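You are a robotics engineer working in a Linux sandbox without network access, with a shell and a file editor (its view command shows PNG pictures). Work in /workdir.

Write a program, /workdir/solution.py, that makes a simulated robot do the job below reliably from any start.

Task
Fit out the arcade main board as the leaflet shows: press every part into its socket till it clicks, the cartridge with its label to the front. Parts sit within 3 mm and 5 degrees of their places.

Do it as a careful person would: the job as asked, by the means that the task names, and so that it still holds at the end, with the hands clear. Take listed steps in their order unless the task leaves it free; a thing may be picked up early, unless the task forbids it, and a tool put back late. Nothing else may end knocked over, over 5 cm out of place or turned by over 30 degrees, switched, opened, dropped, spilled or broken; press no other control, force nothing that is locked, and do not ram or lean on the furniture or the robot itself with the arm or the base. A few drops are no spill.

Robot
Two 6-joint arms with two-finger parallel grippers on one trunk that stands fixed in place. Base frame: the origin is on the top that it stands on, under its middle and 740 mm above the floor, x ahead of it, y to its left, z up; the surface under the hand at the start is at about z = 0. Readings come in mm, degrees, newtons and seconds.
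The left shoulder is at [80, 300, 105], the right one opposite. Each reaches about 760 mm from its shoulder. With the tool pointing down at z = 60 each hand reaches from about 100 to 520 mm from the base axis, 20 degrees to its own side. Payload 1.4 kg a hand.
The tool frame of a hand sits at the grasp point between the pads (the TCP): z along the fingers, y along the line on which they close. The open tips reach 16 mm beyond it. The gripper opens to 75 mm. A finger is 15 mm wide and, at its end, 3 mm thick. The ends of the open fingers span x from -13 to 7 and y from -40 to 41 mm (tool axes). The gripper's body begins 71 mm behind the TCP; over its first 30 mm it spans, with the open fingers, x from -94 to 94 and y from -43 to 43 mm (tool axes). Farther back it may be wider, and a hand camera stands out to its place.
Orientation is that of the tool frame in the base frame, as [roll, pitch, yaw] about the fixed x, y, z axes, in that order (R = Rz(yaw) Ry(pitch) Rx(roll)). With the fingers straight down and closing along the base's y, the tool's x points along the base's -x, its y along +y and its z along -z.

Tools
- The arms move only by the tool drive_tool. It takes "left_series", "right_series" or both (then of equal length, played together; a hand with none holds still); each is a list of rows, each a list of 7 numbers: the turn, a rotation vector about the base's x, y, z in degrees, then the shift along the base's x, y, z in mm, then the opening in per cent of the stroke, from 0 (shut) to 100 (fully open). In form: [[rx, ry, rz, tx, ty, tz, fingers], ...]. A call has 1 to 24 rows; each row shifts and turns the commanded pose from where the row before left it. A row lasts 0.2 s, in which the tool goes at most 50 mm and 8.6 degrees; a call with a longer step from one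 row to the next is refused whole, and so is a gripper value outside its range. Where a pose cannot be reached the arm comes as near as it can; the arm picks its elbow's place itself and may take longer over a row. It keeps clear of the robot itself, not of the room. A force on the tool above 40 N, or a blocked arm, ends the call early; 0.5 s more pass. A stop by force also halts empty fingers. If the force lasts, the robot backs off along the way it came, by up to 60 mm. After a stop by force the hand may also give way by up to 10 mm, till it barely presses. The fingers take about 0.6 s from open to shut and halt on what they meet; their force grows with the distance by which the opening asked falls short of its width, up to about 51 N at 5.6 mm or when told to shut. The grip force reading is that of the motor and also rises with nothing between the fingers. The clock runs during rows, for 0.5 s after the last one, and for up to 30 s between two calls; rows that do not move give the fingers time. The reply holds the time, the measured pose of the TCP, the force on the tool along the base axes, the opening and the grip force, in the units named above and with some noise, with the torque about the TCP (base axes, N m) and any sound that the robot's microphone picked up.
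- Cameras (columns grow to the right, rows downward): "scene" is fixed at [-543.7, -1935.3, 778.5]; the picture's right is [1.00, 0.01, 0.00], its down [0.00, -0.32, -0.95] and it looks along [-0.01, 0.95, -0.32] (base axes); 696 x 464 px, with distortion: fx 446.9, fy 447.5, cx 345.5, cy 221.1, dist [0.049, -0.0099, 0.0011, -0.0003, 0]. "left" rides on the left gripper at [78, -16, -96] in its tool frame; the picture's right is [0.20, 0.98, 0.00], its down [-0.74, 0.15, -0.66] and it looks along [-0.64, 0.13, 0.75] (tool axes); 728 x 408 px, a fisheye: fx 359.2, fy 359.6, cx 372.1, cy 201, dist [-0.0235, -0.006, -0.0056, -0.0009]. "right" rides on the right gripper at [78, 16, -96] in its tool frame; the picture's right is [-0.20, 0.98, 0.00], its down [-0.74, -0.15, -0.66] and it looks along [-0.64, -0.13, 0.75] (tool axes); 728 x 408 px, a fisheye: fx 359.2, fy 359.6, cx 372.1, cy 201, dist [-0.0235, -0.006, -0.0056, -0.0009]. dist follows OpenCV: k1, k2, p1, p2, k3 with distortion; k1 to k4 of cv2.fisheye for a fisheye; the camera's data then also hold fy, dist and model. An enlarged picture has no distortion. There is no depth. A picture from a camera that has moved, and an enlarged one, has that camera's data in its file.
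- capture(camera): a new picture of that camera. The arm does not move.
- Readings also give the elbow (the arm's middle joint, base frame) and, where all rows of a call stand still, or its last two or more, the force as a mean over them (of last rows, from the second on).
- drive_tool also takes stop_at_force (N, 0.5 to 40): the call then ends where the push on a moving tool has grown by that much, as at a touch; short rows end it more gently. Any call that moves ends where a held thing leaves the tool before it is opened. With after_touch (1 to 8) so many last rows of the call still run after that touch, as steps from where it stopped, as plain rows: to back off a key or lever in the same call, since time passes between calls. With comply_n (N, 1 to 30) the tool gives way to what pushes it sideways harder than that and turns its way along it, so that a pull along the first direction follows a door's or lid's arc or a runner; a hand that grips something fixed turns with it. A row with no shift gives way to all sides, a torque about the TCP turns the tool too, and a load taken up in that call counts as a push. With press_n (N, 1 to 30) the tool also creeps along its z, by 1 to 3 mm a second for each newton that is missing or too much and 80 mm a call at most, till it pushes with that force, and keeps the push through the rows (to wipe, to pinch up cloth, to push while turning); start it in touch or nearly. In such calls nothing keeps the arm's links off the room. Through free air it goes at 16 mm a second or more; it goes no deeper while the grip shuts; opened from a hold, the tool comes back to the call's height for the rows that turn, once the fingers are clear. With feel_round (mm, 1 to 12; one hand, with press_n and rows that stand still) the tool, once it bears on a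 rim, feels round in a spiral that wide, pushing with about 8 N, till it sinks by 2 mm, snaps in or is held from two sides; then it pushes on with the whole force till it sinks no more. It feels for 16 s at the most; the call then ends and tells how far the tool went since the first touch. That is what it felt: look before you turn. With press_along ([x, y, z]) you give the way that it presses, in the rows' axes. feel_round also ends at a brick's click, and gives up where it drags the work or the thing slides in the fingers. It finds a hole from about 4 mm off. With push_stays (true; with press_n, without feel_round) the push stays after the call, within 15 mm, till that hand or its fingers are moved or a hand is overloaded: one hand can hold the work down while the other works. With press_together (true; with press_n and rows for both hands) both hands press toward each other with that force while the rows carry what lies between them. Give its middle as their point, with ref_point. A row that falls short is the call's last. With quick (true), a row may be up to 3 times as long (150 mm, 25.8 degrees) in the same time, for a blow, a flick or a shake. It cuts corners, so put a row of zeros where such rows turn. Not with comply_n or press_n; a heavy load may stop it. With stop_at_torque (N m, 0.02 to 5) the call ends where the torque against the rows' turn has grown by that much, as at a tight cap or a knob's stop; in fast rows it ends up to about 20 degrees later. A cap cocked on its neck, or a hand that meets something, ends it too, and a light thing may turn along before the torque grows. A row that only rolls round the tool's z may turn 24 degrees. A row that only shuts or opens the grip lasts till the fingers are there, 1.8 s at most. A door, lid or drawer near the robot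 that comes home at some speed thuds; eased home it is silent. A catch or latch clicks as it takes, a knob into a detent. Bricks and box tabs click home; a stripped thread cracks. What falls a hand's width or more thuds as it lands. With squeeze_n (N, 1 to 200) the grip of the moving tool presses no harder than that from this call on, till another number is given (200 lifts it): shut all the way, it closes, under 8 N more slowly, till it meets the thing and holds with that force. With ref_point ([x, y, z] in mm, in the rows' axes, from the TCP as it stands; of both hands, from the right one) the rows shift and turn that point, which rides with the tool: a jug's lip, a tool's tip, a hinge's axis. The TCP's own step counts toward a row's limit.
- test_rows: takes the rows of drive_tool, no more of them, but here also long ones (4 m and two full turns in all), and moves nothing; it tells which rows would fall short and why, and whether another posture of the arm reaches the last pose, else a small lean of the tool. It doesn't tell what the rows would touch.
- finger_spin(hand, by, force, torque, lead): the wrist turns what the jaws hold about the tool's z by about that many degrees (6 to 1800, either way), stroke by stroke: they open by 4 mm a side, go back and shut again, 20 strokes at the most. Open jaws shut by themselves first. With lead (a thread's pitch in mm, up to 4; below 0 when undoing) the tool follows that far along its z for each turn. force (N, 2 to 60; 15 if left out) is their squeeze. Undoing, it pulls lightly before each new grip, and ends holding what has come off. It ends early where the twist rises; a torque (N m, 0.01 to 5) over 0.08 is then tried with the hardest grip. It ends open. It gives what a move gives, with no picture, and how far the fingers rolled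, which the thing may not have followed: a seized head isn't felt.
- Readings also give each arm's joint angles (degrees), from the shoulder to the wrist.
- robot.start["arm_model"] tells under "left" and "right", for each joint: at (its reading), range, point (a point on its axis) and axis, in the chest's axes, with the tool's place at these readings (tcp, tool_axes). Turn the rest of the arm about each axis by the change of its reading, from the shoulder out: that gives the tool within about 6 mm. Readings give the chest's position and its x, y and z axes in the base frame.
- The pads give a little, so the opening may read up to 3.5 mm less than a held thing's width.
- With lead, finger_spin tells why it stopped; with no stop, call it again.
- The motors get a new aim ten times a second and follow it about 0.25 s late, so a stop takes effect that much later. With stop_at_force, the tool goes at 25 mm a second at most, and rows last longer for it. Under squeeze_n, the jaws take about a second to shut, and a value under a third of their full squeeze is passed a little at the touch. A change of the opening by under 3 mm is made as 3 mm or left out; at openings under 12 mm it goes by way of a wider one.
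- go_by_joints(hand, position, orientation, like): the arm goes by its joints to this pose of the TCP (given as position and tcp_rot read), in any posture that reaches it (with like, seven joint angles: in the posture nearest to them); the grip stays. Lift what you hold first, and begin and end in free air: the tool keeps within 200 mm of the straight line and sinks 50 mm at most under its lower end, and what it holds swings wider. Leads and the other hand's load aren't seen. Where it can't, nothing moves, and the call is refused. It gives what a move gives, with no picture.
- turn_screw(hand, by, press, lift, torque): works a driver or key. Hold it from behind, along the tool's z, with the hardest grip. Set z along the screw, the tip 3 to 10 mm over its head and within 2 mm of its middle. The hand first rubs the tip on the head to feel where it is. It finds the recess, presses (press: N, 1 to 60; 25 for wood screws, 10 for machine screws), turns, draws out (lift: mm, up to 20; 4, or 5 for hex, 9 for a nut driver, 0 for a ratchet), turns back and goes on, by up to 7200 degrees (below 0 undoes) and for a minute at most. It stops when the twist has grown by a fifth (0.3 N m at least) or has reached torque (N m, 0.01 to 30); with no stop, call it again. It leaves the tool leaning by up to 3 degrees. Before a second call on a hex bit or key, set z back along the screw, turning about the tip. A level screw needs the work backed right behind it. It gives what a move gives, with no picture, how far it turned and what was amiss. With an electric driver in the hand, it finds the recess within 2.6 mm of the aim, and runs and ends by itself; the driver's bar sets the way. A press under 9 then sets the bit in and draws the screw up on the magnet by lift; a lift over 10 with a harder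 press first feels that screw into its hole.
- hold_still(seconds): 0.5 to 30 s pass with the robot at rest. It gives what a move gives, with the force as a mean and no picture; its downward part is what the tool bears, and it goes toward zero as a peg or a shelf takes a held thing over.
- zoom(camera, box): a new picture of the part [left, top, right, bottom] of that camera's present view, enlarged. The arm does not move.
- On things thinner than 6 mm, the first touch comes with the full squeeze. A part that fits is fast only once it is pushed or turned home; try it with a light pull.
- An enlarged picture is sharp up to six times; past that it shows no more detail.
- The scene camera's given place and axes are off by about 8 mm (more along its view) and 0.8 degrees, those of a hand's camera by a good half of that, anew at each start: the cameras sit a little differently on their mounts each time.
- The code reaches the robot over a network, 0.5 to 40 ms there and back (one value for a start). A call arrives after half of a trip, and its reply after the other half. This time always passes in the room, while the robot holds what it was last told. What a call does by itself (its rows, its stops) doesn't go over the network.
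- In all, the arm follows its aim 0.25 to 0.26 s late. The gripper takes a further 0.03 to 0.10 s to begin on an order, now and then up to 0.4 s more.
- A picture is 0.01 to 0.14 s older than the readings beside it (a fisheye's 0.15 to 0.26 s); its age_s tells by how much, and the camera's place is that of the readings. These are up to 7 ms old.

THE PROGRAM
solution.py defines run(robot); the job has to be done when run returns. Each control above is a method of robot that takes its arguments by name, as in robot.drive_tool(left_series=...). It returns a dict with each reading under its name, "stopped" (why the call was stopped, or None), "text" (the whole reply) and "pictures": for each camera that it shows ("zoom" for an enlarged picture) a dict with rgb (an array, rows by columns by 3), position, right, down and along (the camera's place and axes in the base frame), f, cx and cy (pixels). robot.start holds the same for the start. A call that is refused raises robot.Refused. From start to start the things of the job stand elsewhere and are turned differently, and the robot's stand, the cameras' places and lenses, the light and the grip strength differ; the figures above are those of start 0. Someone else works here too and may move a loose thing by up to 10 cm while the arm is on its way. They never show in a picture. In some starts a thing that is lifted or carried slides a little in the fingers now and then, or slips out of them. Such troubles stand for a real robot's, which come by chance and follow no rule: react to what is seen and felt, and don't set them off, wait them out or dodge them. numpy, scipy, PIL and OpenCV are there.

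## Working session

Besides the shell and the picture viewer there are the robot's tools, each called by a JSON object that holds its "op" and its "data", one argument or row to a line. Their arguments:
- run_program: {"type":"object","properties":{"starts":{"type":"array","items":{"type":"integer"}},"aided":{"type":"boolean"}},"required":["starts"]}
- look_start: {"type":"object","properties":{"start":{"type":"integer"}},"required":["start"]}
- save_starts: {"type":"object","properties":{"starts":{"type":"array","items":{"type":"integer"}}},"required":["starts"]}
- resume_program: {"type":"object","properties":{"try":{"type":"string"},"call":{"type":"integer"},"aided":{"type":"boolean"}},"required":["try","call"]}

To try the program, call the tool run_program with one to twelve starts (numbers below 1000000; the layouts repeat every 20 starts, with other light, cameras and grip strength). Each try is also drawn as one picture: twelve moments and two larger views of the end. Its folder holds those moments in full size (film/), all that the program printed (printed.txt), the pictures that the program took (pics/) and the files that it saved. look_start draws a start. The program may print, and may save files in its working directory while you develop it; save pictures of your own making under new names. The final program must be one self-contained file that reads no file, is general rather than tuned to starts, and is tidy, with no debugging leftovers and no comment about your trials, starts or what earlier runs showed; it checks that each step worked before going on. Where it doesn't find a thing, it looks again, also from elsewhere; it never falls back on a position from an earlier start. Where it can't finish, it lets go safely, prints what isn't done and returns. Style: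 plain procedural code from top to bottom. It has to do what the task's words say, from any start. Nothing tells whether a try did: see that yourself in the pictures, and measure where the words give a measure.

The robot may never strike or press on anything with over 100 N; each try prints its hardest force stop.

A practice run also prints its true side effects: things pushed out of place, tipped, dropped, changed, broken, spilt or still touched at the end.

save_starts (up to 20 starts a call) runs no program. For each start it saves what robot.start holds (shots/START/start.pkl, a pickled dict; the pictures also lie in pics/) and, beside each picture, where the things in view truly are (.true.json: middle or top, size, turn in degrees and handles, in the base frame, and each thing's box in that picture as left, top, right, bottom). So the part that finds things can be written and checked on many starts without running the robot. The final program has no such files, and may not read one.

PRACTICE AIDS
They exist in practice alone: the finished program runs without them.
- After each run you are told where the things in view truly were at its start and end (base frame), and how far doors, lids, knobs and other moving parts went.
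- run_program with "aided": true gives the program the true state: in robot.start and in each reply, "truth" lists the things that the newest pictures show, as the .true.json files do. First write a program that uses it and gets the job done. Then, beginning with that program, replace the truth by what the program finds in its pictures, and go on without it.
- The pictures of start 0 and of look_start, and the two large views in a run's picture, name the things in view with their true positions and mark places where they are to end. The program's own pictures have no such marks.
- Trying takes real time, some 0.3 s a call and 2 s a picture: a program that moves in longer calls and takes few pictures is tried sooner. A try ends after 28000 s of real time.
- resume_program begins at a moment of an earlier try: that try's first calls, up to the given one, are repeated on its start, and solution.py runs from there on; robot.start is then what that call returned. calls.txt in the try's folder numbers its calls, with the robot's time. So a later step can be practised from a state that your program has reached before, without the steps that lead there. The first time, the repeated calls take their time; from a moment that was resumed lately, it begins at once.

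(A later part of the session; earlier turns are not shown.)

View /workdir/v/c.png

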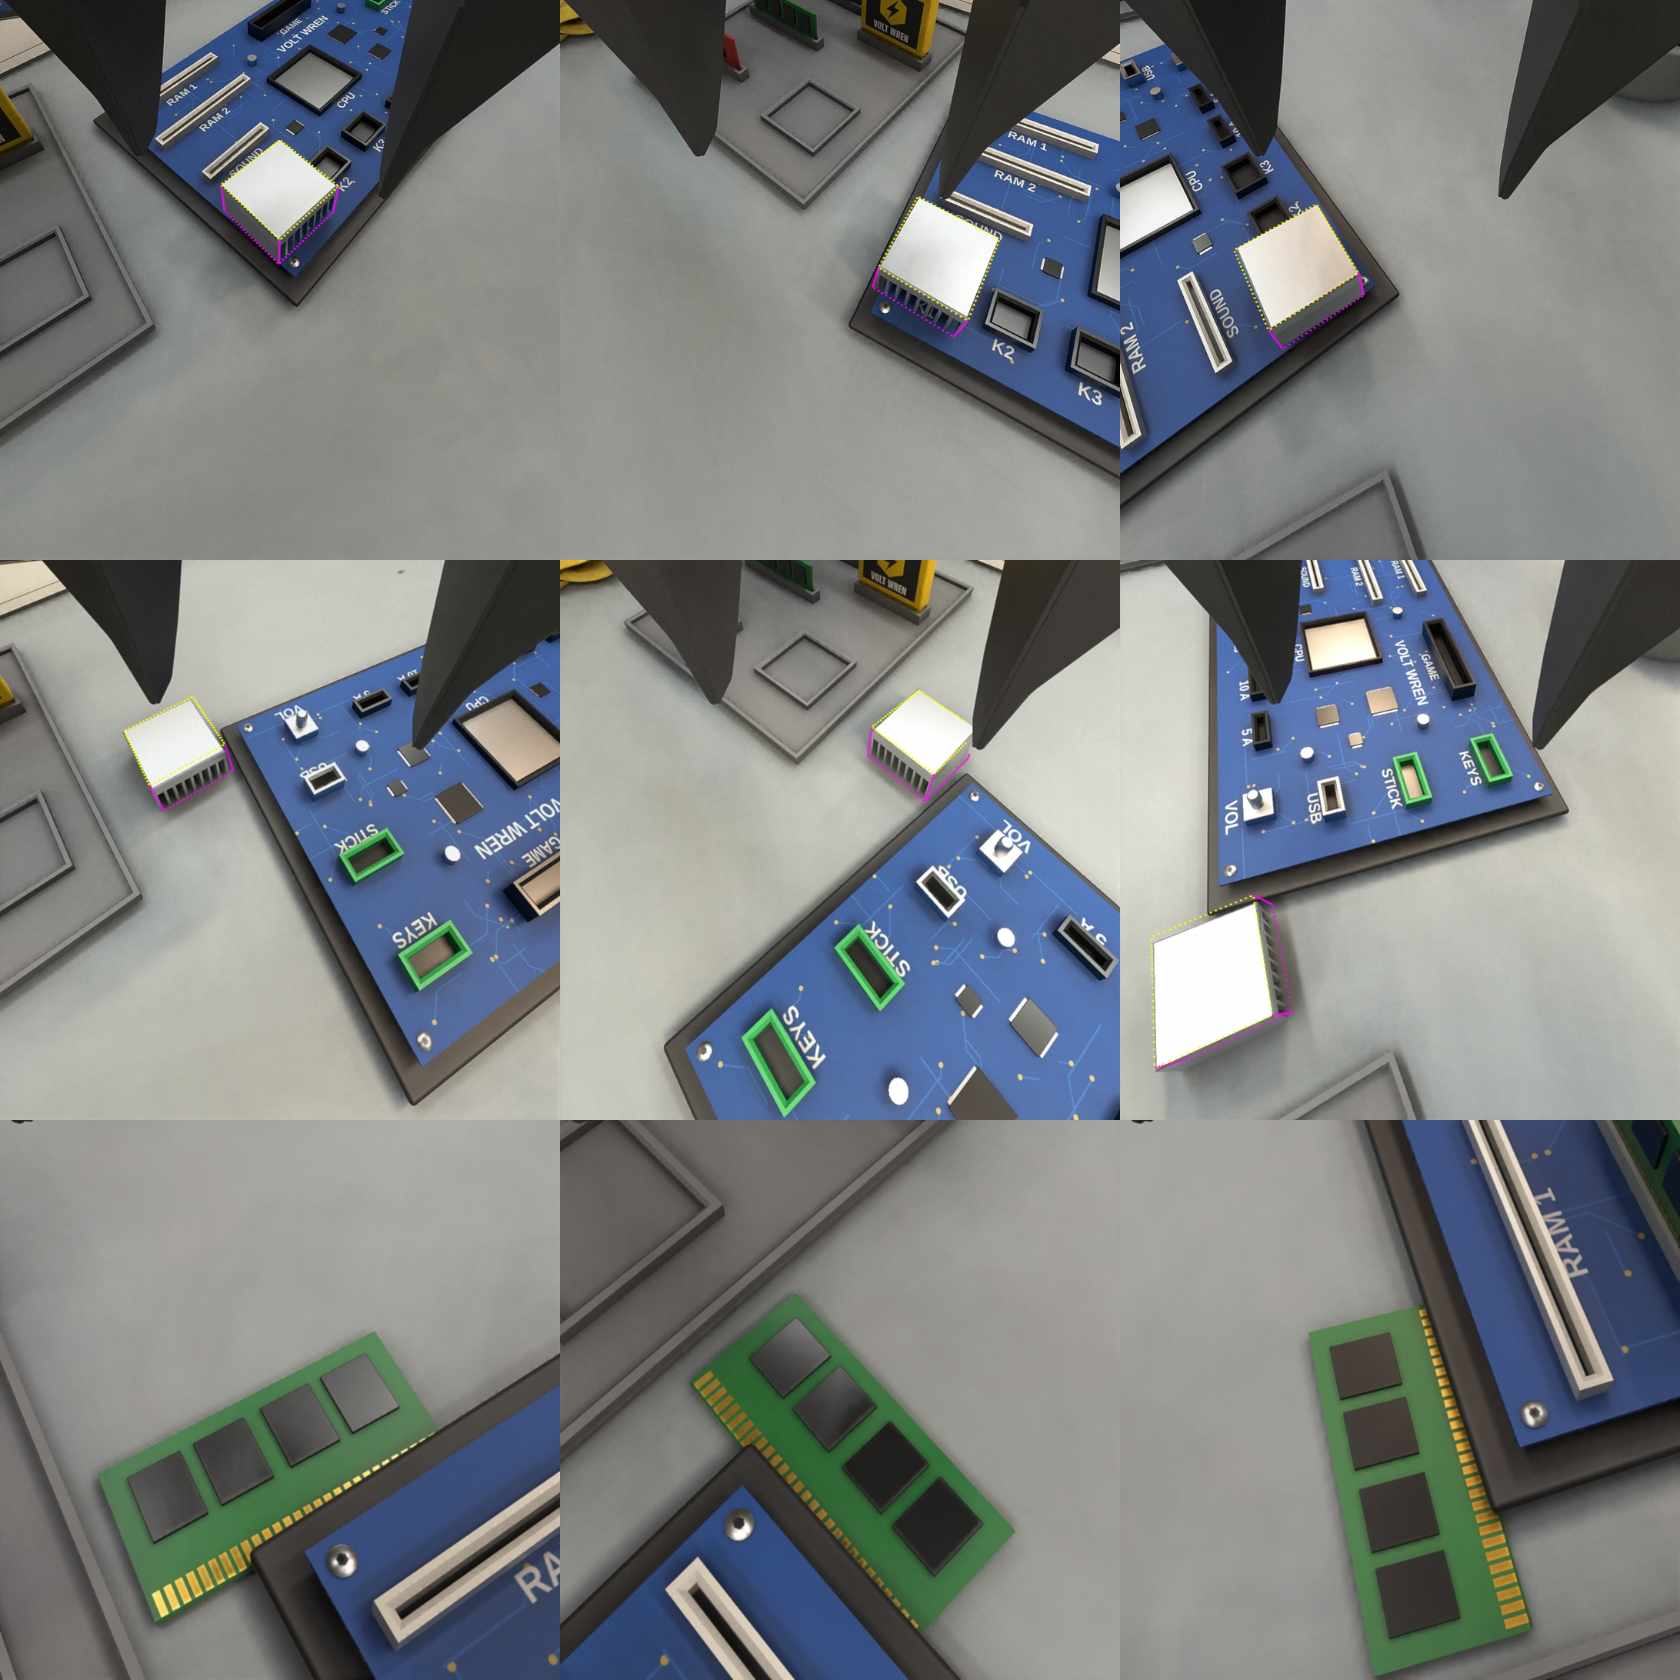

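```bash
cd /workdir/src; wc -l *.py; cat build.sh; ls /workdir/bak; ls /workdir/tries 2>/dev/null | tail -5; ls /workdir
```

```text
    35 dev_tail.py
    59 e1.py
   111 e2.py
   116 e3.py
   239 e4.py
   239 e5.py
   375 e6.py
   130 e7.py
     6 ed.py
   128 p0_head.py
   316 p1_geom.py
   271 p2_board.py
    43 p3_tray.py
   480 p4_parts.py
   252 p5_look.py
   328 p6_plan.py
   320 p7_work.py
   103 p9_run.py
    30 resume.py
    10 t_all.py
    55 t_dither.py
    98 t_drag.py
    27 t_drop.py
    22 t_feel.py
    17 t_meet.py
    13 t_off.py
     8 t_one.py
    20 t_push.py
    26 t_scatter.py
    79 t_survey.py
  3956 total
#!/bin/sh
cd /workdir/src; cat p[0-9]_*.py "$@" dev_tail.py > ../solution.py; python3 -m py_compile ../solution.py
src_0930
src_1130
src_1235
__pycache__
bak
dev
pics
runs
shots
solution.py
src
start0
v
```

```bash
cd /workdir/src; cat p0_head.py p1_geom.py p2_board.py
```

```text
"""Fit out the arcade main board: every part pressed into its socket, in the leaflet's order.

Lengths are in mm, angles in degrees, forces in N.  A pose is a 4 x 4 matrix in the base frame.
The yellow vias of the board tell where a hand's camera truly is; from them the program learns
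the errors of both arms, and it aims each part by a picture that shows part and board together.
"""
import itertools

import cv2
import numpy as np
from scipy.optimize import least_squares
from scipy.spatial import ConvexHull, cKDTree
from scipy.spatial.transform import Rotation

# ---------------------------------------------------------------------------------------------
# The robot

SIDE = {"left": 1, "right": -1}
OTHER = {"left": "right", "right": "left"}
JOINT_LOW = np.array([-140.0, -85.0, -86.0, -176.0, -86.0, -117.0])
JOINT_HIGH = np.array([140.0, 115.0, 83.0, -3.0, 86.0, 117.0])
# Degrees by which each joint gives way to one N m.
JOINT_GIVE = np.array([0.72, 0.74, 0.82, 6.5, 6.4, 5.7])
# Degrees of command that each joint's friction swallows, and a shake that dies away through them.
STICTION = np.array([0.25, 0.7, -0.7, 0.35, 0.35, 0.35])
SHAKE = (2.3, -2.0, 1.7, -1.4, 1.2, -1.0, 0.8, -0.6)
CLEAR_HEIGHT = 90.0
PARK = (230.0, 400.0)
# This near the hand, its shadow makes a white or dark part look like the tray.
SHADOW = 75.0
STROKE = 75.0
LEANS = (0, -10, 10, -20, 20, -30, 30)
# How far back a hand waits before the two meet.
STAND_OFF = 80.0
TIP = 16.0
# Sections of a finger: height along the tool's z, least x, thickness.
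FINGER = np.array([(16, -5.5, 2.5), (0, -22, 7), (-16, -40, 11), (-38, -71, 17), (-55, -95, 29)])
# Errors of an arm: joint zeros (6), sag of joints 2 to 5 per N m (4), lean and shift of its
# foot (2 + 3), turn and shift of its camera (3 + 3).
ERROR_MEAN = np.r_[np.zeros(6), 0.02, 0.1, 0.8, 0.7, np.zeros(11)]
ERROR_SPREAD = np.r_[[2.0] * 6, 0.05, 0.08, 0.3, 0.3, 0.8, 0.8, [1.0] * 3, [0.3] * 3, [3.0] * 3]

# ---------------------------------------------------------------------------------------------
# The board: origin in the middle of its blue face, x to the right, y to the back

PCB_TOP = 16.0
VIAS = np.array([
    (-107.75, 51.54), (-102.90, -24.80), (-92.05, 43.49), (-84.48, 36.69), (-82.03, -0.63),
    (-81.73, -54.67), (-72.44, -43.36), (-57.50, -69.86), (-57.19, 48.65), (-57.17, 52.07),
    (-54.16, -5.63), (-53.52, 23.65), (-53.47, -42.82), (-42.73, -33.21), (-42.32, 12.62),
    (-36.30, 38.20), (-20.73, 64.06), (-17.31, -43.21), (-14.88, -37.37), (-8.84, 30.86),
    (-5.31, -73.65), (-1.86, -55.06), (-0.44, -34.79), (7.70, -41.78), (8.38, 25.58),
    (10.72, 49.11), (12.38, 44.48), (17.26, 39.56), (21.22, -10.64), (22.82, -23.66),
    (29.55, -21.66), (38.97, -4.93), (40.26, 44.34), (51.54, 22.90), (53.23, -40.48),
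    (55.54, 45.34), (57.94, 61.29), (58.07, -49.07), (58.68, 13.61), (61.67, 58.86),
    (62.53, -35.01), (62.94, 52.45), (62.96, -3.43), (69.66, -23.35), (75.93, -62.61),
    (75.95, -65.25), (80.48, -7.37), (83.52, -11.64), (84.24, -23.94), (100.47, -45.62),
    (100.74, -39.60), (101.05, -59.78), (106.07, -8.02), (107.65, 37.88), (108.30, 72.44),
    (116.21, 13.34), (119.15, -11.22)])
BOARD_HALF = np.array([128.0, 88.0])
TRAY_HALF = np.array([85.0, 98.0])
TRAY_FLOOR = 5.0
# The nests in the trays, by the socket whose part each holds; axes as the board's.
NESTS = {
    "left": {"CPU": (42, -45), "SOUND": (-42, -50), "RAM 2": (-36, 10), "RAM 1": (-36, 66), "GAME": (45, 45)},
    "right": {"USB": (48, -12), "KEYS": (-48, 50), "STICK": (0, 50), "K1": (-48, -60), "K2": (0, -60),
              "K3": (48, -60), "VOL": (48, 50), "5 A": (-48, -12), "10 A": (0, -12)},
}

# The sockets in the leaflet's order: the part that each takes, its x and y, and the heights of
# its floor and its mouth.
SOCKETS = {
    "CPU": ("heat sink", -10, -3, -0.2, 4.8),
    "SOUND": ("sound card", -88, -8, -0.2, 5.8),
    "RAM 2": ("memory card", -78, 30, -0.2, 5.8),
    "RAM 1": ("memory card", -78, 62, -0.2, 5.8),
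    "GAME": ("cartridge", 24, 58, -0.2, 11.8),
    "USB": ("dongle", 96, -26, -0.2, 8.8),
    "KEYS": ("plug", 96, 56, -0.2, 6.8),
    "STICK": ("plug", 96, 14, -0.2, 6.8),
    "K1": ("relay", -98, -54, -0.2, 6.8),
    "K2": ("relay", -62, -54, -0.2, 6.8),
    "K3": ("relay", -26, -54, -0.2, 6.8),
    "VOL": ("knob", 90, -60, 6.0, 16.0),
    "5 A": ("orange fuse", 46, -56, -0.2, 6.8),
    "10 A": ("red fuse", 12, -56, -0.2, 6.8),
}

# ---------------------------------------------------------------------------------------------
# The parts: origin in the middle of the foot, x along the long side, the front towards -y.
#   half: half length and width of the body, which reaches from low to top
#   edge: its rounding; taper: by how much it is narrower below
#   foot: half length and width below the body; sole: the height at which it is seen to end
#   tips: height of the fingertips that press it home; waist: of the pads that hand it over
#   free: how far it sinks into its socket under a light push, at the least; push: the most it gets
#   hue: range of its colour; plain: the foot has it too; base: the hue seen from below
#   mark: dark spots that only the front has
#   sure: the likeness that a clear picture of it reaches

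KINDS = {
    "heat sink": dict(half=(20, 20), low=0, top=24, edge=0, foot=(20, 20), tips=9, waist=6,
                      free=3, push=27, hue="striped", base="white", sure=0.45),
    "sound card": dict(half=(21, 0.8), low=0, top=36, edge=0, foot=(21, 0.8), tips=16, waist=7,
                       free=3, push=22, hue=(-20, 11), sure=0.46),
    "memory card": dict(half=(34, 0.8), low=0, top=31, edge=0, foot=(34, 0.8), tips=14, waist=7,
                        free=3, push=22, hue=(100, 170), sure=0.46),
    "cartridge": dict(half=(28, 6), low=12, top=62, edge=1.5, foot=(26, 4), sole=0.5, tips=38, waist=24,
                      free=3, push=32, hue=(36, 65), sure=0.5, plain=True,
                      mark=[(x, z) for x in (-19, -16, 16, 19) for z in (33, 39, 45)]),
    "dongle": dict(half=(8.5, 4), low=10, top=35, edge=1.5, foot=(6, 2.3), sole=1.1, tips=18, waist=12,
                   free=0.5, push=22, hue="white", sure=0.4),
    "plug": dict(half=(12, 7), low=7, top=23, edge=0.6, foot=(10, 3.5), sole=0.5, tips=10, waist=7.5,
                 free=0.5, push=22, hue=(100, 170), sure=0.55, plain=True),
    "relay": dict(half=(11, 9), low=7, top=29, edge=1.0, foot=(8, 6), sole=0.75, tips=13, waist=9,
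                  free=0.5, push=22, hue=(205, 245), sure=0.55),
    "knob": dict(half=(10, 10), low=0, top=18, edge=1.0, foot=(10, 10), tips=5, waist=4,
                 free=3, push=22, hue="dark", sure=0.34),
    "orange fuse": dict(half=(10, 3), low=8.3, top=21, edge=0.3, foot=(7.5, 1.7), sole=1.7, tips=10, waist=8.5,
                        free=0.5, push=22, hue=(11, 36), sure=0.5, taper=0.6),
    "red fuse": dict(half=(10, 3), low=8.3, top=21, edge=0.3, foot=(7.5, 1.7), sole=1.7, tips=10, waist=8.5,
                     free=0.5, push=22, hue=(-20, 11), sure=0.5, taper=0.6),
}
# The two faces of each fin of the heat sink, by their x.
FINS = [fin + face for fin in np.linspace(-19.4, 19.4, 9) for face in (-0.6, 0.6)]
TRAY_KINDS = {"left": list(KINDS)[:4], "right": list(KINDS)[4:]}

# What the program knows at present; run() fills it.
state = {}


# ---------------------------------------------------------------------------------------------
# Poses

def turn(axis, angle):
    """The pose turned by an angle about axis 0, 1 or 2."""
    c, s = np.cos(np.radians(angle)), np.sin(np.radians(angle))
    i, j = (axis + 1) % 3, (axis + 2) % 3
    pose = np.eye(4)
    pose[i, i], pose[i, j], pose[j, i], pose[j, j] = c, -s, s, c
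    return pose


def shift(x, y, z):
    pose = np.eye(4)
    pose[:3, 3] = x, y, z
    return pose


def nudge(step):
    """The pose of a rotation vector and a shift, given as six numbers."""
    pose = shift(*step[3:6])
    pose[:3, :3] = cv2.Rodrigues(np.radians(np.asarray(step[:3], float)))[0]
    return pose


def inverse(pose):
    back = np.eye(4)
    back[:3, :3] = pose[:3, :3].T
    back[:3, 3] = -pose[:3, :3].T @ pose[:3, 3]
    return back


def place(pose, points):
    return np.asarray(points, float) @ pose[:3, :3].T + pose[:3, 3]


def difference(target, pose):
    """Rotation vector and shift, in the common axes, that lead from a pose to a target."""
    spin = Rotation.from_matrix(target[:3, :3] @ pose[:3, :3].T).as_rotvec(degrees=True)
    return np.r_[spin, target[:3, 3] - pose[:3, 3]]


def moved(pose, step):
    """The pose after a step as difference() gives it."""
    result = pose.copy()
    result[:3, :3] = nudge(step)[:3, :3] @ pose[:3, :3]
    result[:3, 3] += step[3:]
    return result


def heading(pose):
    return np.degrees(np.arctan2(pose[1, 0], pose[0, 0]))


def wrap(angle):
    return (angle + 180.0) % 360.0 - 180.0


def level(x, y, z, yaw):
    return shift(x, y, z) @ turn(2, yaw)


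DOWN = turn(1, 180.0)
UP = np.array([0, 0, 1.0])


# ---------------------------------------------------------------------------------------------
# The arms: ideal chain, and the errors between what the motors read and what is true

def chain(hand, q):
    """The tool's pose at these joint angles, and the frames of the joints."""
    frames = [shift(60, 300 * SIDE[hand], 0) @ turn(2, q[0])]
    for link, axis, angle in (((20, 0, 105), 1, q[1]), ((0, 0, 264), 1, q[2]),
                              ((245, 0, 60), 1, q[3]), ((0, 0, -73.9), 0, q[4]),
                              ((0, 0, 0), 2, q[5])):
        joint = turn(axis, angle)
        joint[:3, 3] = link
        frames.append(frames[-1] @ joint)
    return frames[-1] @ shift(-44, 0, -166.4) @ DOWN, frames


def joints(hand, pose):
    """Joint angles for a tool pose, and about how many degrees they keep from their ends."""
    wrist = pose[:3, 3] - 44 * pose[:3, 0] - 166.4 * pose[:3, 2] - (60, 300 * SIDE[hand], 105)
    swing = np.arctan2(wrist[1], wrist[0])
    axes = turn(2, -np.degrees(swing))[:3, :3] @ pose[:3, :3]
    pitch = np.arctan2(axes[2, 2], axes[0, 2])
    out = np.hypot(wrist[0], wrist[1]) - 20 - 73.9 * np.cos(pitch)
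    up = wrist[2] - 73.9 * np.sin(pitch)
    span = np.hypot(out, up)
    upper = np.arctan2(up, out) + np.arccos(np.clip((6071 + span ** 2) / (528 * span), -1, 1))
    fore = np.arctan2(up - 264 * np.sin(upper), out - 264 * np.cos(upper)) - np.arctan2(60, 245)
    ahead = np.array([np.sin(pitch), 0, -np.cos(pitch)])
    roll = np.arctan2(ahead @ axes[:, 1], ahead @ axes[:, 0])
    q = np.degrees([swing, np.pi / 2 - upper, upper - fore - np.pi / 2, fore - pitch - np.pi / 2,
                    np.arcsin(np.clip(axes[1, 2], -1, 1)), roll])
    return q, min((q - JOINT_LOW).min(), (JOINT_HIGH - q).min(), (510 - span) / 2)


def posture(hand, reading):
    """Joint angles, ideal pose and the torques of the arm's weight at joints 2 to 5."""
    q = joints(hand, reading)[0]
    ideal, frames = chain(hand, q)
    at = [frame[:3, 3] for frame in frames]
    masses = [(1, 1.0, (at[1] + at[2]) / 2), (2, 1.0, (at[2] + at[3]) / 2), (2, 0.5, at[3]),
              (4, 0.5, at[4]), (4, 0.7, at[4] + 85 * ideal[:3, 2])]
    load = np.zeros(4)
    for j, axis in ((1, 1), (2, 1), (3, 1), (4, 0)):
        lever = sum(mass * (point - at[j]) for link, mass, point in masses if link >= j)
        load[j - 1] = 0.00981 * (lever[0] * frames[j][1, axis] - lever[1] * frames[j][0, axis])
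    return q, ideal, load


def arm_error(hand, stance, errors):
    """The motion that takes a pose as read to the true one, in a posture."""
    q, ideal, load = stance
    bent = q + errors[:6]
    bent[1:5] += errors[6:10] * load
    foot = shift(60, 300 * SIDE[hand], 0)
    lean = foot @ nudge(np.r_[errors[10:12], 0, errors[12:15]]) @ inverse(foot)
    return lean @ chain(hand, bent)[0] @ inverse(ideal)


def reading(hand):
    reply = state["reply"]
    pose = shift(*reply[hand + "_position"])
    pose[:3, :3] = Rotation.from_euler("xyz", reply[hand + "_tcp_rot"], degrees=True).as_matrix()
    return pose


def truly(hand, read):
    return arm_error(hand, posture(hand, read), state["errors"][hand]) @ read


def tool(hand):
    """Where the tool truly is."""
    return truly(hand, reading(hand))


def reading_for(hand, pose):
    """What the motors must read for the tool to be truly at this pose."""
    read = pose
    for _ in range(3):
        read = inverse(arm_error(hand, posture(hand, read), state["errors"][hand])) @ pose
    return read


def reach(hand, pose):
    """Degrees to spare at a true pose; below zero it is out of reach."""
    q, spare = joints(hand, pose)
    if spare < -12 or spare > 25:
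        return spare
    return joints(hand, reading_for(hand, pose))[1]


def bent(hand, pose, change):
    """The pose after a small change of the joint angles."""
    q = joints(hand, pose)[0]
    return moved(pose, difference(chain(hand, q + change)[0], chain(hand, q)[0]))


def strained(hand, read, point, force, twist=0.0):
    """The command that makes the soft joints, at this reading, exert a force through a point."""
    frames = chain(hand, joints(hand, read)[0])[1]
    axes = np.array([frame[:3, axis] for frame, axis in zip(frames, (2, 1, 1, 1, 0, 2))])
    moments = np.cross(point - np.array([frame[:3, 3] for frame in frames]), force) / 1000
    torques = (axes * (moments + (0, 0, twist))).sum(1)
    return bent(hand, read, torques * JOINT_GIVE)


def eased(hand, pose, spare=4.0):
    """The pose, leaned about the TCP no more than it takes to bring it within reach."""
    out = np.degrees(np.arctan2(pose[1, 3] - 300 * SIDE[hand], pose[0, 3] - 60))
    axis, leaned = -turn(2, out)[:3, 1], pose
    for lean in range(0, 46, 3):
        leaned = moved(pose, np.r_[lean * axis, 0, 0, 0])
        q = joints(hand, leaned)[0]
        if q[3] < JOINT_HIGH[3] - spare and q[2] > JOINT_LOW[2] + 28:
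            break
    return leaned


# ---------------------------------------------------------------------------------------------
# Moving

def drive(hand, commands, length=30.0, **options):
    """Leads the commanded pose through a list of poses; tells whether it got to the end."""
    opening = float(np.clip(100 * state["opening"][hand] / STROKE, 0, 100))
    pose, steps = state["command"][hand], []
    for command in commands:
        step = difference(command, pose)
        for left in range(int(max(np.linalg.norm(step[3:]) / length, np.linalg.norm(step[:3]) / 7.5)) + 1, 0, -1):
            # The robot rounds its rows; doing so here keeps both on the same pose.
            step = difference(command, pose) / left
            steps.append(np.r_[step[:3].round(2), step[3:].round(1)])
            pose = moved(pose, steps[-1])
    for first in range(0, len(steps), 24):
        rows = [[*map(float, step), opening] for step in steps[first:first + 24]]
        reply = state["robot"].drive_tool(**{hand + "_series": rows}, **options)
        state["reply"] = reply
        state["clicked"] |= any(line.startswith("heard") and ("snap" in line or "click" in line)
< truncated lines 332-410 >
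...achable pose over another at which fingers and load clear everything."""
    points = [(x, y, TIP) for x in (-6, 6) for y in (-40, 40)] + [(-95, 0, -55)]
    if state["held"][hand]:
        points += list(place(state["held"][hand]["in hand"], part_corners(state["held"][hand]["kind"])))
    above = eased(hand, pose)
    for _ in range(3):
        rise = above[2, 3] - pose[2, 3] + max(CLEAR_HEIGHT - place(above, points)[:, 2].min(), 0)
        above = eased(hand, shift(0, 0, rise) @ pose)
    return above


def fly(hand, pose, opening=None):
    """Goes up, across and down to a true pose; the fingers take a new opening at the top."""
    here = tool(hand)
    if opening is not None and opening > state["opening"][hand] and here[2, 3] < CLEAR_HEIGHT:
        if not drive(hand, [command_for(hand, overhead(hand, here))]):
            return False
    if opening is not None:
        state["opening"][hand] = opening
    start, end = overhead(hand, here), overhead(hand, pose)
    way = [start, *sweep(hand, start, end), end] if np.abs(difference(pose, here)).max() > 12 else []
    if end[2, 3] > pose[2, 3] + 30 and way:
        way.append(eased(hand, shift(0, 0, 25) @ pose))
    return settle(hand, pose, [command_for(hand, each) for each in way])


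def park(hand):
    return any(fly(hand, eased(hand, facing(hand, PARK[0], PARK[1] * SIDE[hand], 170), 6.0)) for _ in range(2))


def in_bounds(hand, pose):
    """Tells whether a hand at this pose keeps off the feet of both arms and the parked other hand."""
    spot = pose[:2, 3] * (1, SIDE[hand])
    return all(np.linalg.norm(spot - centre) > radius
               for centre, radius in (((60, 300), 120), ((60, -300), 190), ((PARK[0], -PARK[1]), 215)))


# ---------------------------------------------------------------------------------------------
# Pictures

def given_mount(hand, picture):
    """The camera's pose in the tool's frame, as the robot tells it."""
    u, _, v = np.linalg.svd(np.array([picture["right"], picture["down"], picture["along"]]).T)
    mount = shift(78, -16 * SIDE[hand], -96)
    mount[:3, :3] = reading(hand)[:3, :3].T @ u @ v
    return mount


def with_pose(hand, picture):
    """Adds to a picture the camera's pose as read and as it truly is."""
    picture = dict(picture, hand=hand, read=reading(hand) @ state["mount"][hand],
                   stance=posture(hand, reading(hand)), tool=tool(hand), width=grip_width(hand))
    picture["camera"] = camera_pose(picture, state["errors"][hand])
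    return picture


def camera_pose(picture, errors):
    return arm_error(picture["hand"], picture["stance"], errors) @ picture["read"] @ nudge(errors[15:])


def lens_mount(hand):
    """The camera's true pose in the tool's frame."""
    return state["mount"][hand] @ nudge(state["errors"][hand][15:])


def through_fisheye(lens, rays):
    angle = np.arctan2(np.hypot(rays[..., 0], rays[..., 1]), rays[..., 2])
    bent = angle * (1 + sum(k * angle ** (2 * i + 2) for i, k in enumerate(lens["dist"])))
    scale = bent / np.maximum(np.hypot(rays[..., 0], rays[..., 1]), 1e-9)
    return rays[..., :2] * scale[..., None] * (lens["f"], lens["fy"]) + (lens["cx"], lens["cy"])


def pixels(picture, points):
    """Where points, given in the camera's frame, show in a picture."""
    if picture.get("model") == "fisheye":
        return through_fisheye(picture, points)
    depth = np.maximum(points[..., 2:], 1e-3)
    return points[..., :2] / depth * picture["f"] + (picture["cx"], picture["cy"])


def on_plane(picture, spots, height, camera=None):
    """The points at a height that show at these spots of an enlarged picture."""
    camera = picture["camera"] if camera is None else camera
    rays = np.c_[(spots - (picture["cx"], picture["cy"])) / picture["f"], np.ones(len(spots))]
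    rays = rays @ camera[:3, :3].T
    return camera[:3, 3] + rays * ((height - camera[2, 3]) / np.minimum(rays[:, 2], -1e-3))[:, None]


def sample(image, spots):
    return cv2.remap(image, spots[..., 0].astype(np.float32), spots[..., 1].astype(np.float32),
                     cv2.INTER_LINEAR, borderMode=cv2.BORDER_REPLICATE)


def wide_picture(hand):
    return with_pose(hand, state["robot"].capture(camera=hand)["pictures"][hand])


def zoom(hand, right, down, half):
    """An enlarged picture round a direction; all three are tangents of angles off the axis."""
    lens = state["robot"].start["pictures"][hand]
    height, width = lens["rgb"].shape[:2]
    down = max(down, -0.52)
    ends = through_fisheye(lens, np.array([[right - half, down, 1], [right + half, down, 1]]))
    row = float(np.clip(ends[:, 1].mean(), 10, height - 11))
    left = float(np.clip(ends[0, 0], 0, width - 61))
    box = [left, row - 10, float(np.clip(ends[1, 0], left + 60, width - 1)), row + 10]
    reply = state["robot"].zoom(camera=hand, box=[int(round(value)) for value in box])
    return with_pose(hand, reply["pictures"]["zoom"])


def zoom_on(hand, points, least=0.17, most=0.8):
    """An enlarged picture that shows these points."""
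    seen = place(inverse(tool(hand) @ lens_mount(hand)), points)
    tangents = np.clip(seen[:, :2] / np.maximum(seen[:, 2:], 10), -1.3, 1.3)
    low, high = tangents.min(0), tangents.max(0)
    half = max((high - low).max() / 2, -0.52 - low[1])
    return zoom(hand, *(low + high) / 2, np.clip(half, least, most))


# ---------------------------------------------------------------------------------------------
# Finding the board by its vias

def find_vias(picture):
    """Middles of the small yellow dots on blue, in pixels."""
    rgb = picture["rgb"].astype(np.float32)
    size = len(rgb)
    middle = on_plane(picture, np.array([[size / 2, size / 2]]), PCB_TOP)[0]
    radius = np.clip(0.75 * picture["f"] / place(inverse(picture["camera"]), middle)[2], 1.2, 12)
    light = cv2.GaussianBlur(rgb.mean(2), (0, 0), 8) + 15
    yellow = cv2.GaussianBlur(0.7 * rgb[..., 0] + 0.3 * rgb[..., 1] - rgb[..., 2], (0, 0), 0.5 * radius)
    half = int(2.2 * radius) + 2
    ground = cv2.morphologyEx(yellow, cv2.MORPH_OPEN,
                              cv2.getStructuringElement(cv2.MORPH_ELLIPSE, (2 * half + 1,) * 2))
    dots = (yellow - ground) / light
    peaks = (dots == cv2.dilate(dots, np.ones((half + 1 | 1,) * 2))) & (dots > 0.3)
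    peaks &= (ground < -0.2 * light) & (yellow > 0.15 * ground)
    half += 1
    rows, columns = np.mgrid[-half:half + 1, -half:half + 1]
    found = []
    for v, u in zip(*np.nonzero(peaks)):
        if min(u, v) < half or max(u, v) >= size - half:
            continue
        patch = dots[v - half:v + half + 1, u - half:u + half + 1] / dots[v, u]
        labels = cv2.connectedComponents((patch > 0.4).astype(np.uint8))[1]
        dot = labels == labels[half, half]
        if dot[1:-1, 1:-1].sum() == dot.sum():
            weight = np.clip(patch - 0.4, 0, 0.3) * dot
            found.append((u + (weight * columns).sum() / weight.sum(),
                          v + (weight * rows).sum() / weight.sum()))
    return np.array(found).reshape(-1, 2)


def guess_board_poses(points):
    """Level poses of the board that bring many vias near these points, the best first."""
    seen, known = points[:, 0] + 1j * points[:, 1], VIAS[:, 0] + 1j * VIAS[:, 1]
    a, b = np.nonzero(~np.eye(len(known), dtype=bool))
    pairs = [(i, j) for i, j in itertools.combinations(range(len(seen)), 2)
             if 20 < abs(seen[i] - seen[j]) < 70]
    tree, guesses = cKDTree(VIAS), []
    for i, j in pairs[::len(pairs) // 25 + 1]:
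        factor = (known[b] - known[a]) / (seen[j] - seen[i])
        fits = np.abs(np.abs(factor) - 1) < 0.14
        mapped = known[a][fits, None] + factor[fits, None] * (seen - seen[i])
        miss, nearest = tree.query(np.dstack([mapped.real, mapped.imag]))
        allowed = 0.8 + 0.04 * np.abs(seen - (seen[i] + seen[j]) / 2)
        score = np.clip(1 - (miss / allowed) ** 2, 0, 1).sum(1)
        for k in np.argsort(-score)[:1]:
            guesses.append((score[k], miss[k] < allowed, nearest[k], -np.angle(factor[fits][k], deg=True)))
    for _, hit, nearest, yaw in sorted(guesses, key=lambda guess: -guess[0])[:4]:
        pose = turn(2, yaw)
        pose[:2, 3] = (points[hit] - place(pose, np.c_[VIAS[nearest[hit]], np.zeros(hit.sum())]))[:, :2].mean(0)
        yield shift(0, 0, PCB_TOP) @ pose, hit, nearest


def fit_board(picture, spots, pose, hit, nearest, trust):
    """Fits the board's pose to matched vias and takes in further ones; gives pose and count."""
    view, tree, first = inverse(picture["camera"]), cKDTree(VIAS), pose
    for allowed in (3.0, 1.5, 0.8, 0.4, 0.4):
        if hit.sum() < 3:
            return pose, 0
        vias = np.c_[VIAS[nearest[hit]], np.zeros(hit.sum())]

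        def misfit(step):
            trial = pose @ nudge(step)
            off = pixels(picture, place(view @ trial, vias)) - spots[hit]
            doubt = np.r_[57.3 * trial[2, :2], 0.2 * (trial[2, 3] - PCB_TOP), wrap(heading(trial) - heading(first))]
            return np.r_[off.ravel(), trust * doubt * (1 if len(vias) > 6 else 3)]

        pose = pose @ nudge(least_squares(misfit, np.zeros(6), loss="soft_l1", f_scale=allowed / 2).x)
        miss, nearest = tree.query(on_plane(picture, spots, 0, inverse(pose) @ picture["camera"])[:, :2])
        hit = miss < allowed
    return pose, len(set(nearest[hit]))


def see_board(picture):
    """The board's pose as this picture shows it, or None; counts the vias in picture["vias"]."""
    spots = find_vias(picture)
    picture["vias"] = 0
    if len(spots) < 3:
        return None
    points = on_plane(picture, spots, PCB_TOP)
    trust = 0.5 if state["calibrated"][picture["hand"]] else 0.02
    if state["board"] is not None:
        miss, nearest = cKDTree(VIAS).query(place(inverse(state["board"]), points)[:, :2])
        pose, count = fit_board(picture, spots, state["board"], miss < 3.5, nearest, trust)
        if count >= max(3, 0.4 * len(spots)) or count >= 9:
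            picture["vias"] = count
            return pose
    for guess in guess_board_poses(points):
        pose, count = fit_board(picture, spots, *guess, trust)
        if count >= max(7, 0.3 * len(spots)):
            picture["vias"] = count
            return pose
    return None


def levelled(pose, height):
    return level(pose[0, 3], pose[1, 3], height, heading(pose))


def blue_patch(picture):
    """Middle of the largest blue patch on the bench, or None."""
    grid = np.stack(np.meshgrid(np.arange(60, 560, 3.0), np.arange(-400, 400, 3.0), [PCB_TOP]), -1)[:, :, 0]
    spots = pixels(picture, place(inverse(picture["camera"]), grid))
    height, width = picture["rgb"].shape[:2]
    rgb = sample(picture["rgb"], spots).astype(float)
    blue = (rgb[..., 2] > 1.5 * rgb[..., 0] + 10) & (rgb[..., 2] > 1.15 * rgb[..., 1])
    blue &= (spots > 0).all(2) & (spots < (width, height)).all(2)
    blue = cv2.morphologyEx(blue.astype(np.uint8), cv2.MORPH_CLOSE, np.ones((5, 5)))
    count, labels, stats, _ = cv2.connectedComponentsWithStats(blue)
    if count < 2 or stats[1:, 4].max() < 900:
        return None
    return grid[labels == 1 + stats[1:, 4].argmax()].mean(0)


# ---------------------------------------------------------------------------------------------
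# Learning the errors of the arms

def note_view(picture, board):
    """Keeps a sight of the board for fit_arms(); a new spell begins where the board has moved."""
    if state["board"] is not None and np.linalg.norm((board - state["board"])[:2, 3]) > 18:
        state["spell"] += 1
    state["board"] = levelled(board, PCB_TOP)
    state["views"].append(dict(hand=picture["hand"], stance=picture["stance"], read=picture["read"],
                               board=inverse(picture["camera"]) @ board, spell=state["spell"]))


def fit_arms():
    """Finds the errors that make the board lie level and still in all views."""
    views, hands, size = state["views"], list(SIDE), len(ERROR_MEAN)
    remembered = {}

    def boards(hand, errors):
        key = hand, errors.tobytes()
        if key not in remembered:
            remembered[key] = {i: camera_pose(view, errors) @ view["board"]
                               for i, view in enumerate(views) if view["hand"] == hand}
        return remembered[key]

    def misfit(both):
        errors = dict(zip(hands, both.reshape(2, size)))
        seen = {**boards("left", errors["left"]), **boards("right", errors["right"])}
        terms = [(errors[hand] - ERROR_MEAN) / ERROR_SPREAD for hand in hands]
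        for i, view in enumerate(views):
            terms.append(np.r_[seen[i][2, :2] * 57.3 / 0.07, (seen[i][2, 3] - PCB_TOP) / 0.3])
            if i and views[i - 1]["spell"] == view["spell"]:
                drift = np.r_[(seen[i] - seen[i - 1])[:2, 3] / 0.5,
                              wrap(heading(seen[i]) - heading(seen[i - 1])) / 0.15]
                terms.append(drift / (1 + (drift @ drift) / state["doubt"] ** 2) ** 0.4)
        for hand, tips in state["tips"].items():
            sight = place(inverse(state["mount"][hand] @ nudge(errors[hand][15:])), fingertips(hand))
            terms.append((sight[:, :2] / sight[:, 2:] - tips).ravel() / 0.002)
        return np.concatenate(terms)

    both = np.r_[state["errors"]["left"], state["errors"]["right"]]
    for state["doubt"] in (40.0, 6.0):
        both = least_squares(misfit, both, x_scale=np.tile(ERROR_SPREAD, 2), max_nfev=6).x
    state["errors"] = dict(zip(hands, both.reshape(2, size)))
    state["board"] = levelled(camera_pose(views[-1], state["errors"][views[-1]["hand"]]) @ views[-1]["board"], PCB_TOP)
    return misfit(both)


def fingertips(hand):
    """The corners of the open fingers that stand out farthest in the hand's pictures."""
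    return [(5.0, y - 1.2 * SIDE[hand], 15.6) for y in (-38.7, 38.7)]


def find_fingertips(hand, pictures):
    """Directions of the open fingertips, which alone stay dark while the background changes."""
    picture = pictures[0]
    brightest = cv2.GaussianBlur(np.max([each["rgb"].max(2) for each in pictures], 0).astype(np.float32), (0, 0), 1)
    tips = []
    for u, v in pixels(picture, place(inverse(lens_mount(hand)), fingertips(hand))).astype(int):
        half = int(0.11 * picture["f"])
        patch = brightest[v - half:v + half, u - half:u + half]
        dark, bright = np.percentile(patch[-half // 2:], 5), np.percentile(patch[:half], 40)
        _, labels, stats, _ = cv2.connectedComponentsWithStats((patch < 0.6 * dark + 0.4 * bright).astype(np.uint8))
        touching = [k for k in set(labels[-1]) if k]
        if not touching or bright < dark + 25:
            return None
        rows, columns = np.nonzero(labels == max(touching, key=lambda k: stats[k, 4]))
        end = rows < rows.min() + 0.005 * picture["f"]
        if rows.min() == 0:
            return None
        tips.append((u - half + columns[end].mean(), v - half + rows.min() - 0.5))
    return (np.array(tips) - (picture["cx"], picture["cy"])) / picture["f"]
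```

```bash
cd /workdir/src; sed -n 195,316p p1_geom.py
```

```text
            # The robot rounds its rows; doing so here keeps both on the same pose.
            step = difference(command, pose) / left
            steps.append(np.r_[step[:3].round(2), step[3:].round(1)])
            pose = moved(pose, steps[-1])
    for first in range(0, len(steps), 24):
        rows = [[*map(float, step), opening] for step in steps[first:first + 24]]
        reply = state["robot"].drive_tool(**{hand + "_series": rows}, **options)
        state["reply"] = reply
        state["clicked"] |= any(line.startswith("heard") and ("snap" in line or "click" in line)
                                for line in reply["text"].splitlines())
        for line in reply["text"].splitlines():  #D
            if line.startswith("heard"): say("      ", line)  #D
        if reply["stopped"] or "out of reach" in reply["text"]:
            # A stop ends a push; an arm that only falls short keeps it up.
            push, pose = reply[hand + "_contact_force"][2], bent(hand, reading(hand), state["slack"][hand])
            pushing = push > 5 and not reply["stopped"]
            state["command"][hand] = strained(hand, pose, pose[:3, 3], (0, 0, -push)) if pushing else pose
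            say("   DRIVE", [l for l in reply["text"].splitlines() if not l.startswith(("left_", "right_", "clock", "chest"))])  #D
            return False
    state["command"][hand] = pose
    return True


def command_for(hand, pose):
    """The command that brings the tool to rest at a true pose."""
    return bent(hand, reading_for(hand, pose), state["slack"][hand])


def sweep(hand, start, end):
    """Poses between two others, evenly spaced in the joints and never sagging."""
    first, last = joints(hand, start)[0], joints(hand, end)[0]
    count = int(max(np.abs(last - first).max() / 6, np.linalg.norm((end - start)[:3, 3]) / 25)) + 1
    poses = []
    for share in np.arange(1, count) / count:
        pose = chain(hand, first + (last - first) * share)[0]
        pose[2, 3] = max(pose[2, 3], start[2, 3] + (end - start)[2, 3] * share)
        poses.append(eased(hand, pose, 1.0))
    return poses


def settle(hand, pose, by_way_of=()):
    """Brings the tool to rest at a true pose near by, or at the end of a list of commands.

    A last small shake frees the joints from their friction, so that they stop in one place.
    """
    end = command_for(hand, pose)
    if not drive(hand, [*by_way_of, end, *(bent(hand, end, size * STICTION) for size in SHAKE), end]):
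        return False
    slack = joints(hand, end)[0] - joints(hand, reading(hand))[0]
    if np.abs(slack).max() > 3:
        say("   DRIVE astray", slack.round(1))  #D
        state["command"][hand], state["slack"][hand] = reading(hand), np.zeros(6)
        return False
    state["slack"][hand] = 0.35 * state["slack"][hand] + 0.65 * slack
    return True


def jiggle(hand, end, length, twist=0.0, stay=2):
    """Leads the command straight to another with a quiver that keeps joints and parts from sticking."""
    start = state["command"][hand]
    step, quiver = difference(end, start), STICTION + (0, 0, 0, 0, 0, twist)
    count = int(np.linalg.norm(step[3:]) / length) + 1
    return drive(hand, [bent(hand, moved(start, step * min((i + 1) / count, 1)), (-1) ** i * quiver)
                        for i in range(count + stay)] + [end])


def glide(hand, pose, length=15.0):
    """Moves the tool along a straight line to a true pose."""
    return drive(hand, [command_for(hand, pose)], length)


def set_opening(hand, width):
    state["opening"][hand] = width
    return drive(hand, [state["command"][hand]] * 3)


def grip_width(hand):
    return state["reply"][hand + "_grip_width"]


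def facing(hand, x, y, z, roll=0.0, lean=0.0, side=0.0):
    """Tool pose whose heading is counted from the line out of the arm's foot."""
    out = np.degrees(np.arctan2(y - 300 * SIDE[hand], x - 60))
    return shift(x, y, z) @ turn(2, out) @ turn(1, -lean) @ turn(0, side) @ turn(2, roll) @ DOWN


def overhead(hand, pose):
    """The reachable pose over another at which fingers and load clear everything."""
    points = [(x, y, TIP) for x in (-6, 6) for y in (-40, 40)] + [(-95, 0, -55)]
    if state["held"][hand]:
        points += list(place(state["held"][hand]["in hand"], part_corners(state["held"][hand]["kind"])))
    above = eased(hand, pose)
    for _ in range(3):
        rise = above[2, 3] - pose[2, 3] + max(CLEAR_HEIGHT - place(above, points)[:, 2].min(), 0)
        above = eased(hand, shift(0, 0, rise) @ pose)
    return above


def fly(hand, pose, opening=None):
    """Goes up, across and down to a true pose; the fingers take a new opening at the top."""
    here = tool(hand)
    if opening is not None and opening > state["opening"][hand] and here[2, 3] < CLEAR_HEIGHT:
        if not drive(hand, [command_for(hand, overhead(hand, here))]):
            return False
    if opening is not None:
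        state["opening"][hand] = opening
    start, end = overhead(hand, here), overhead(hand, pose)
    way = [start, *sweep(hand, start, end), end] if np.abs(difference(pose, here)).max() > 12 else []
    if end[2, 3] > pose[2, 3] + 30 and way:
        way.append(eased(hand, shift(0, 0, 25) @ pose))
    return settle(hand, pose, [command_for(hand, each) for each in way])


def park(hand):
    return any(fly(hand, eased(hand, facing(hand, PARK[0], PARK[1] * SIDE[hand], 170), 6.0)) for _ in range(2))


def in_bounds(hand, pose):
    """Tells whether a hand at this pose keeps off the feet of both arms and the parked other hand."""
    spot = pose[:2, 3] * (1, SIDE[hand])
    return all(np.linalg.norm(spot - centre) > radius
               for centre, radius in (((60, 300), 120), ((60, -300), 190), ((PARK[0], -PARK[1]), 215)))
```

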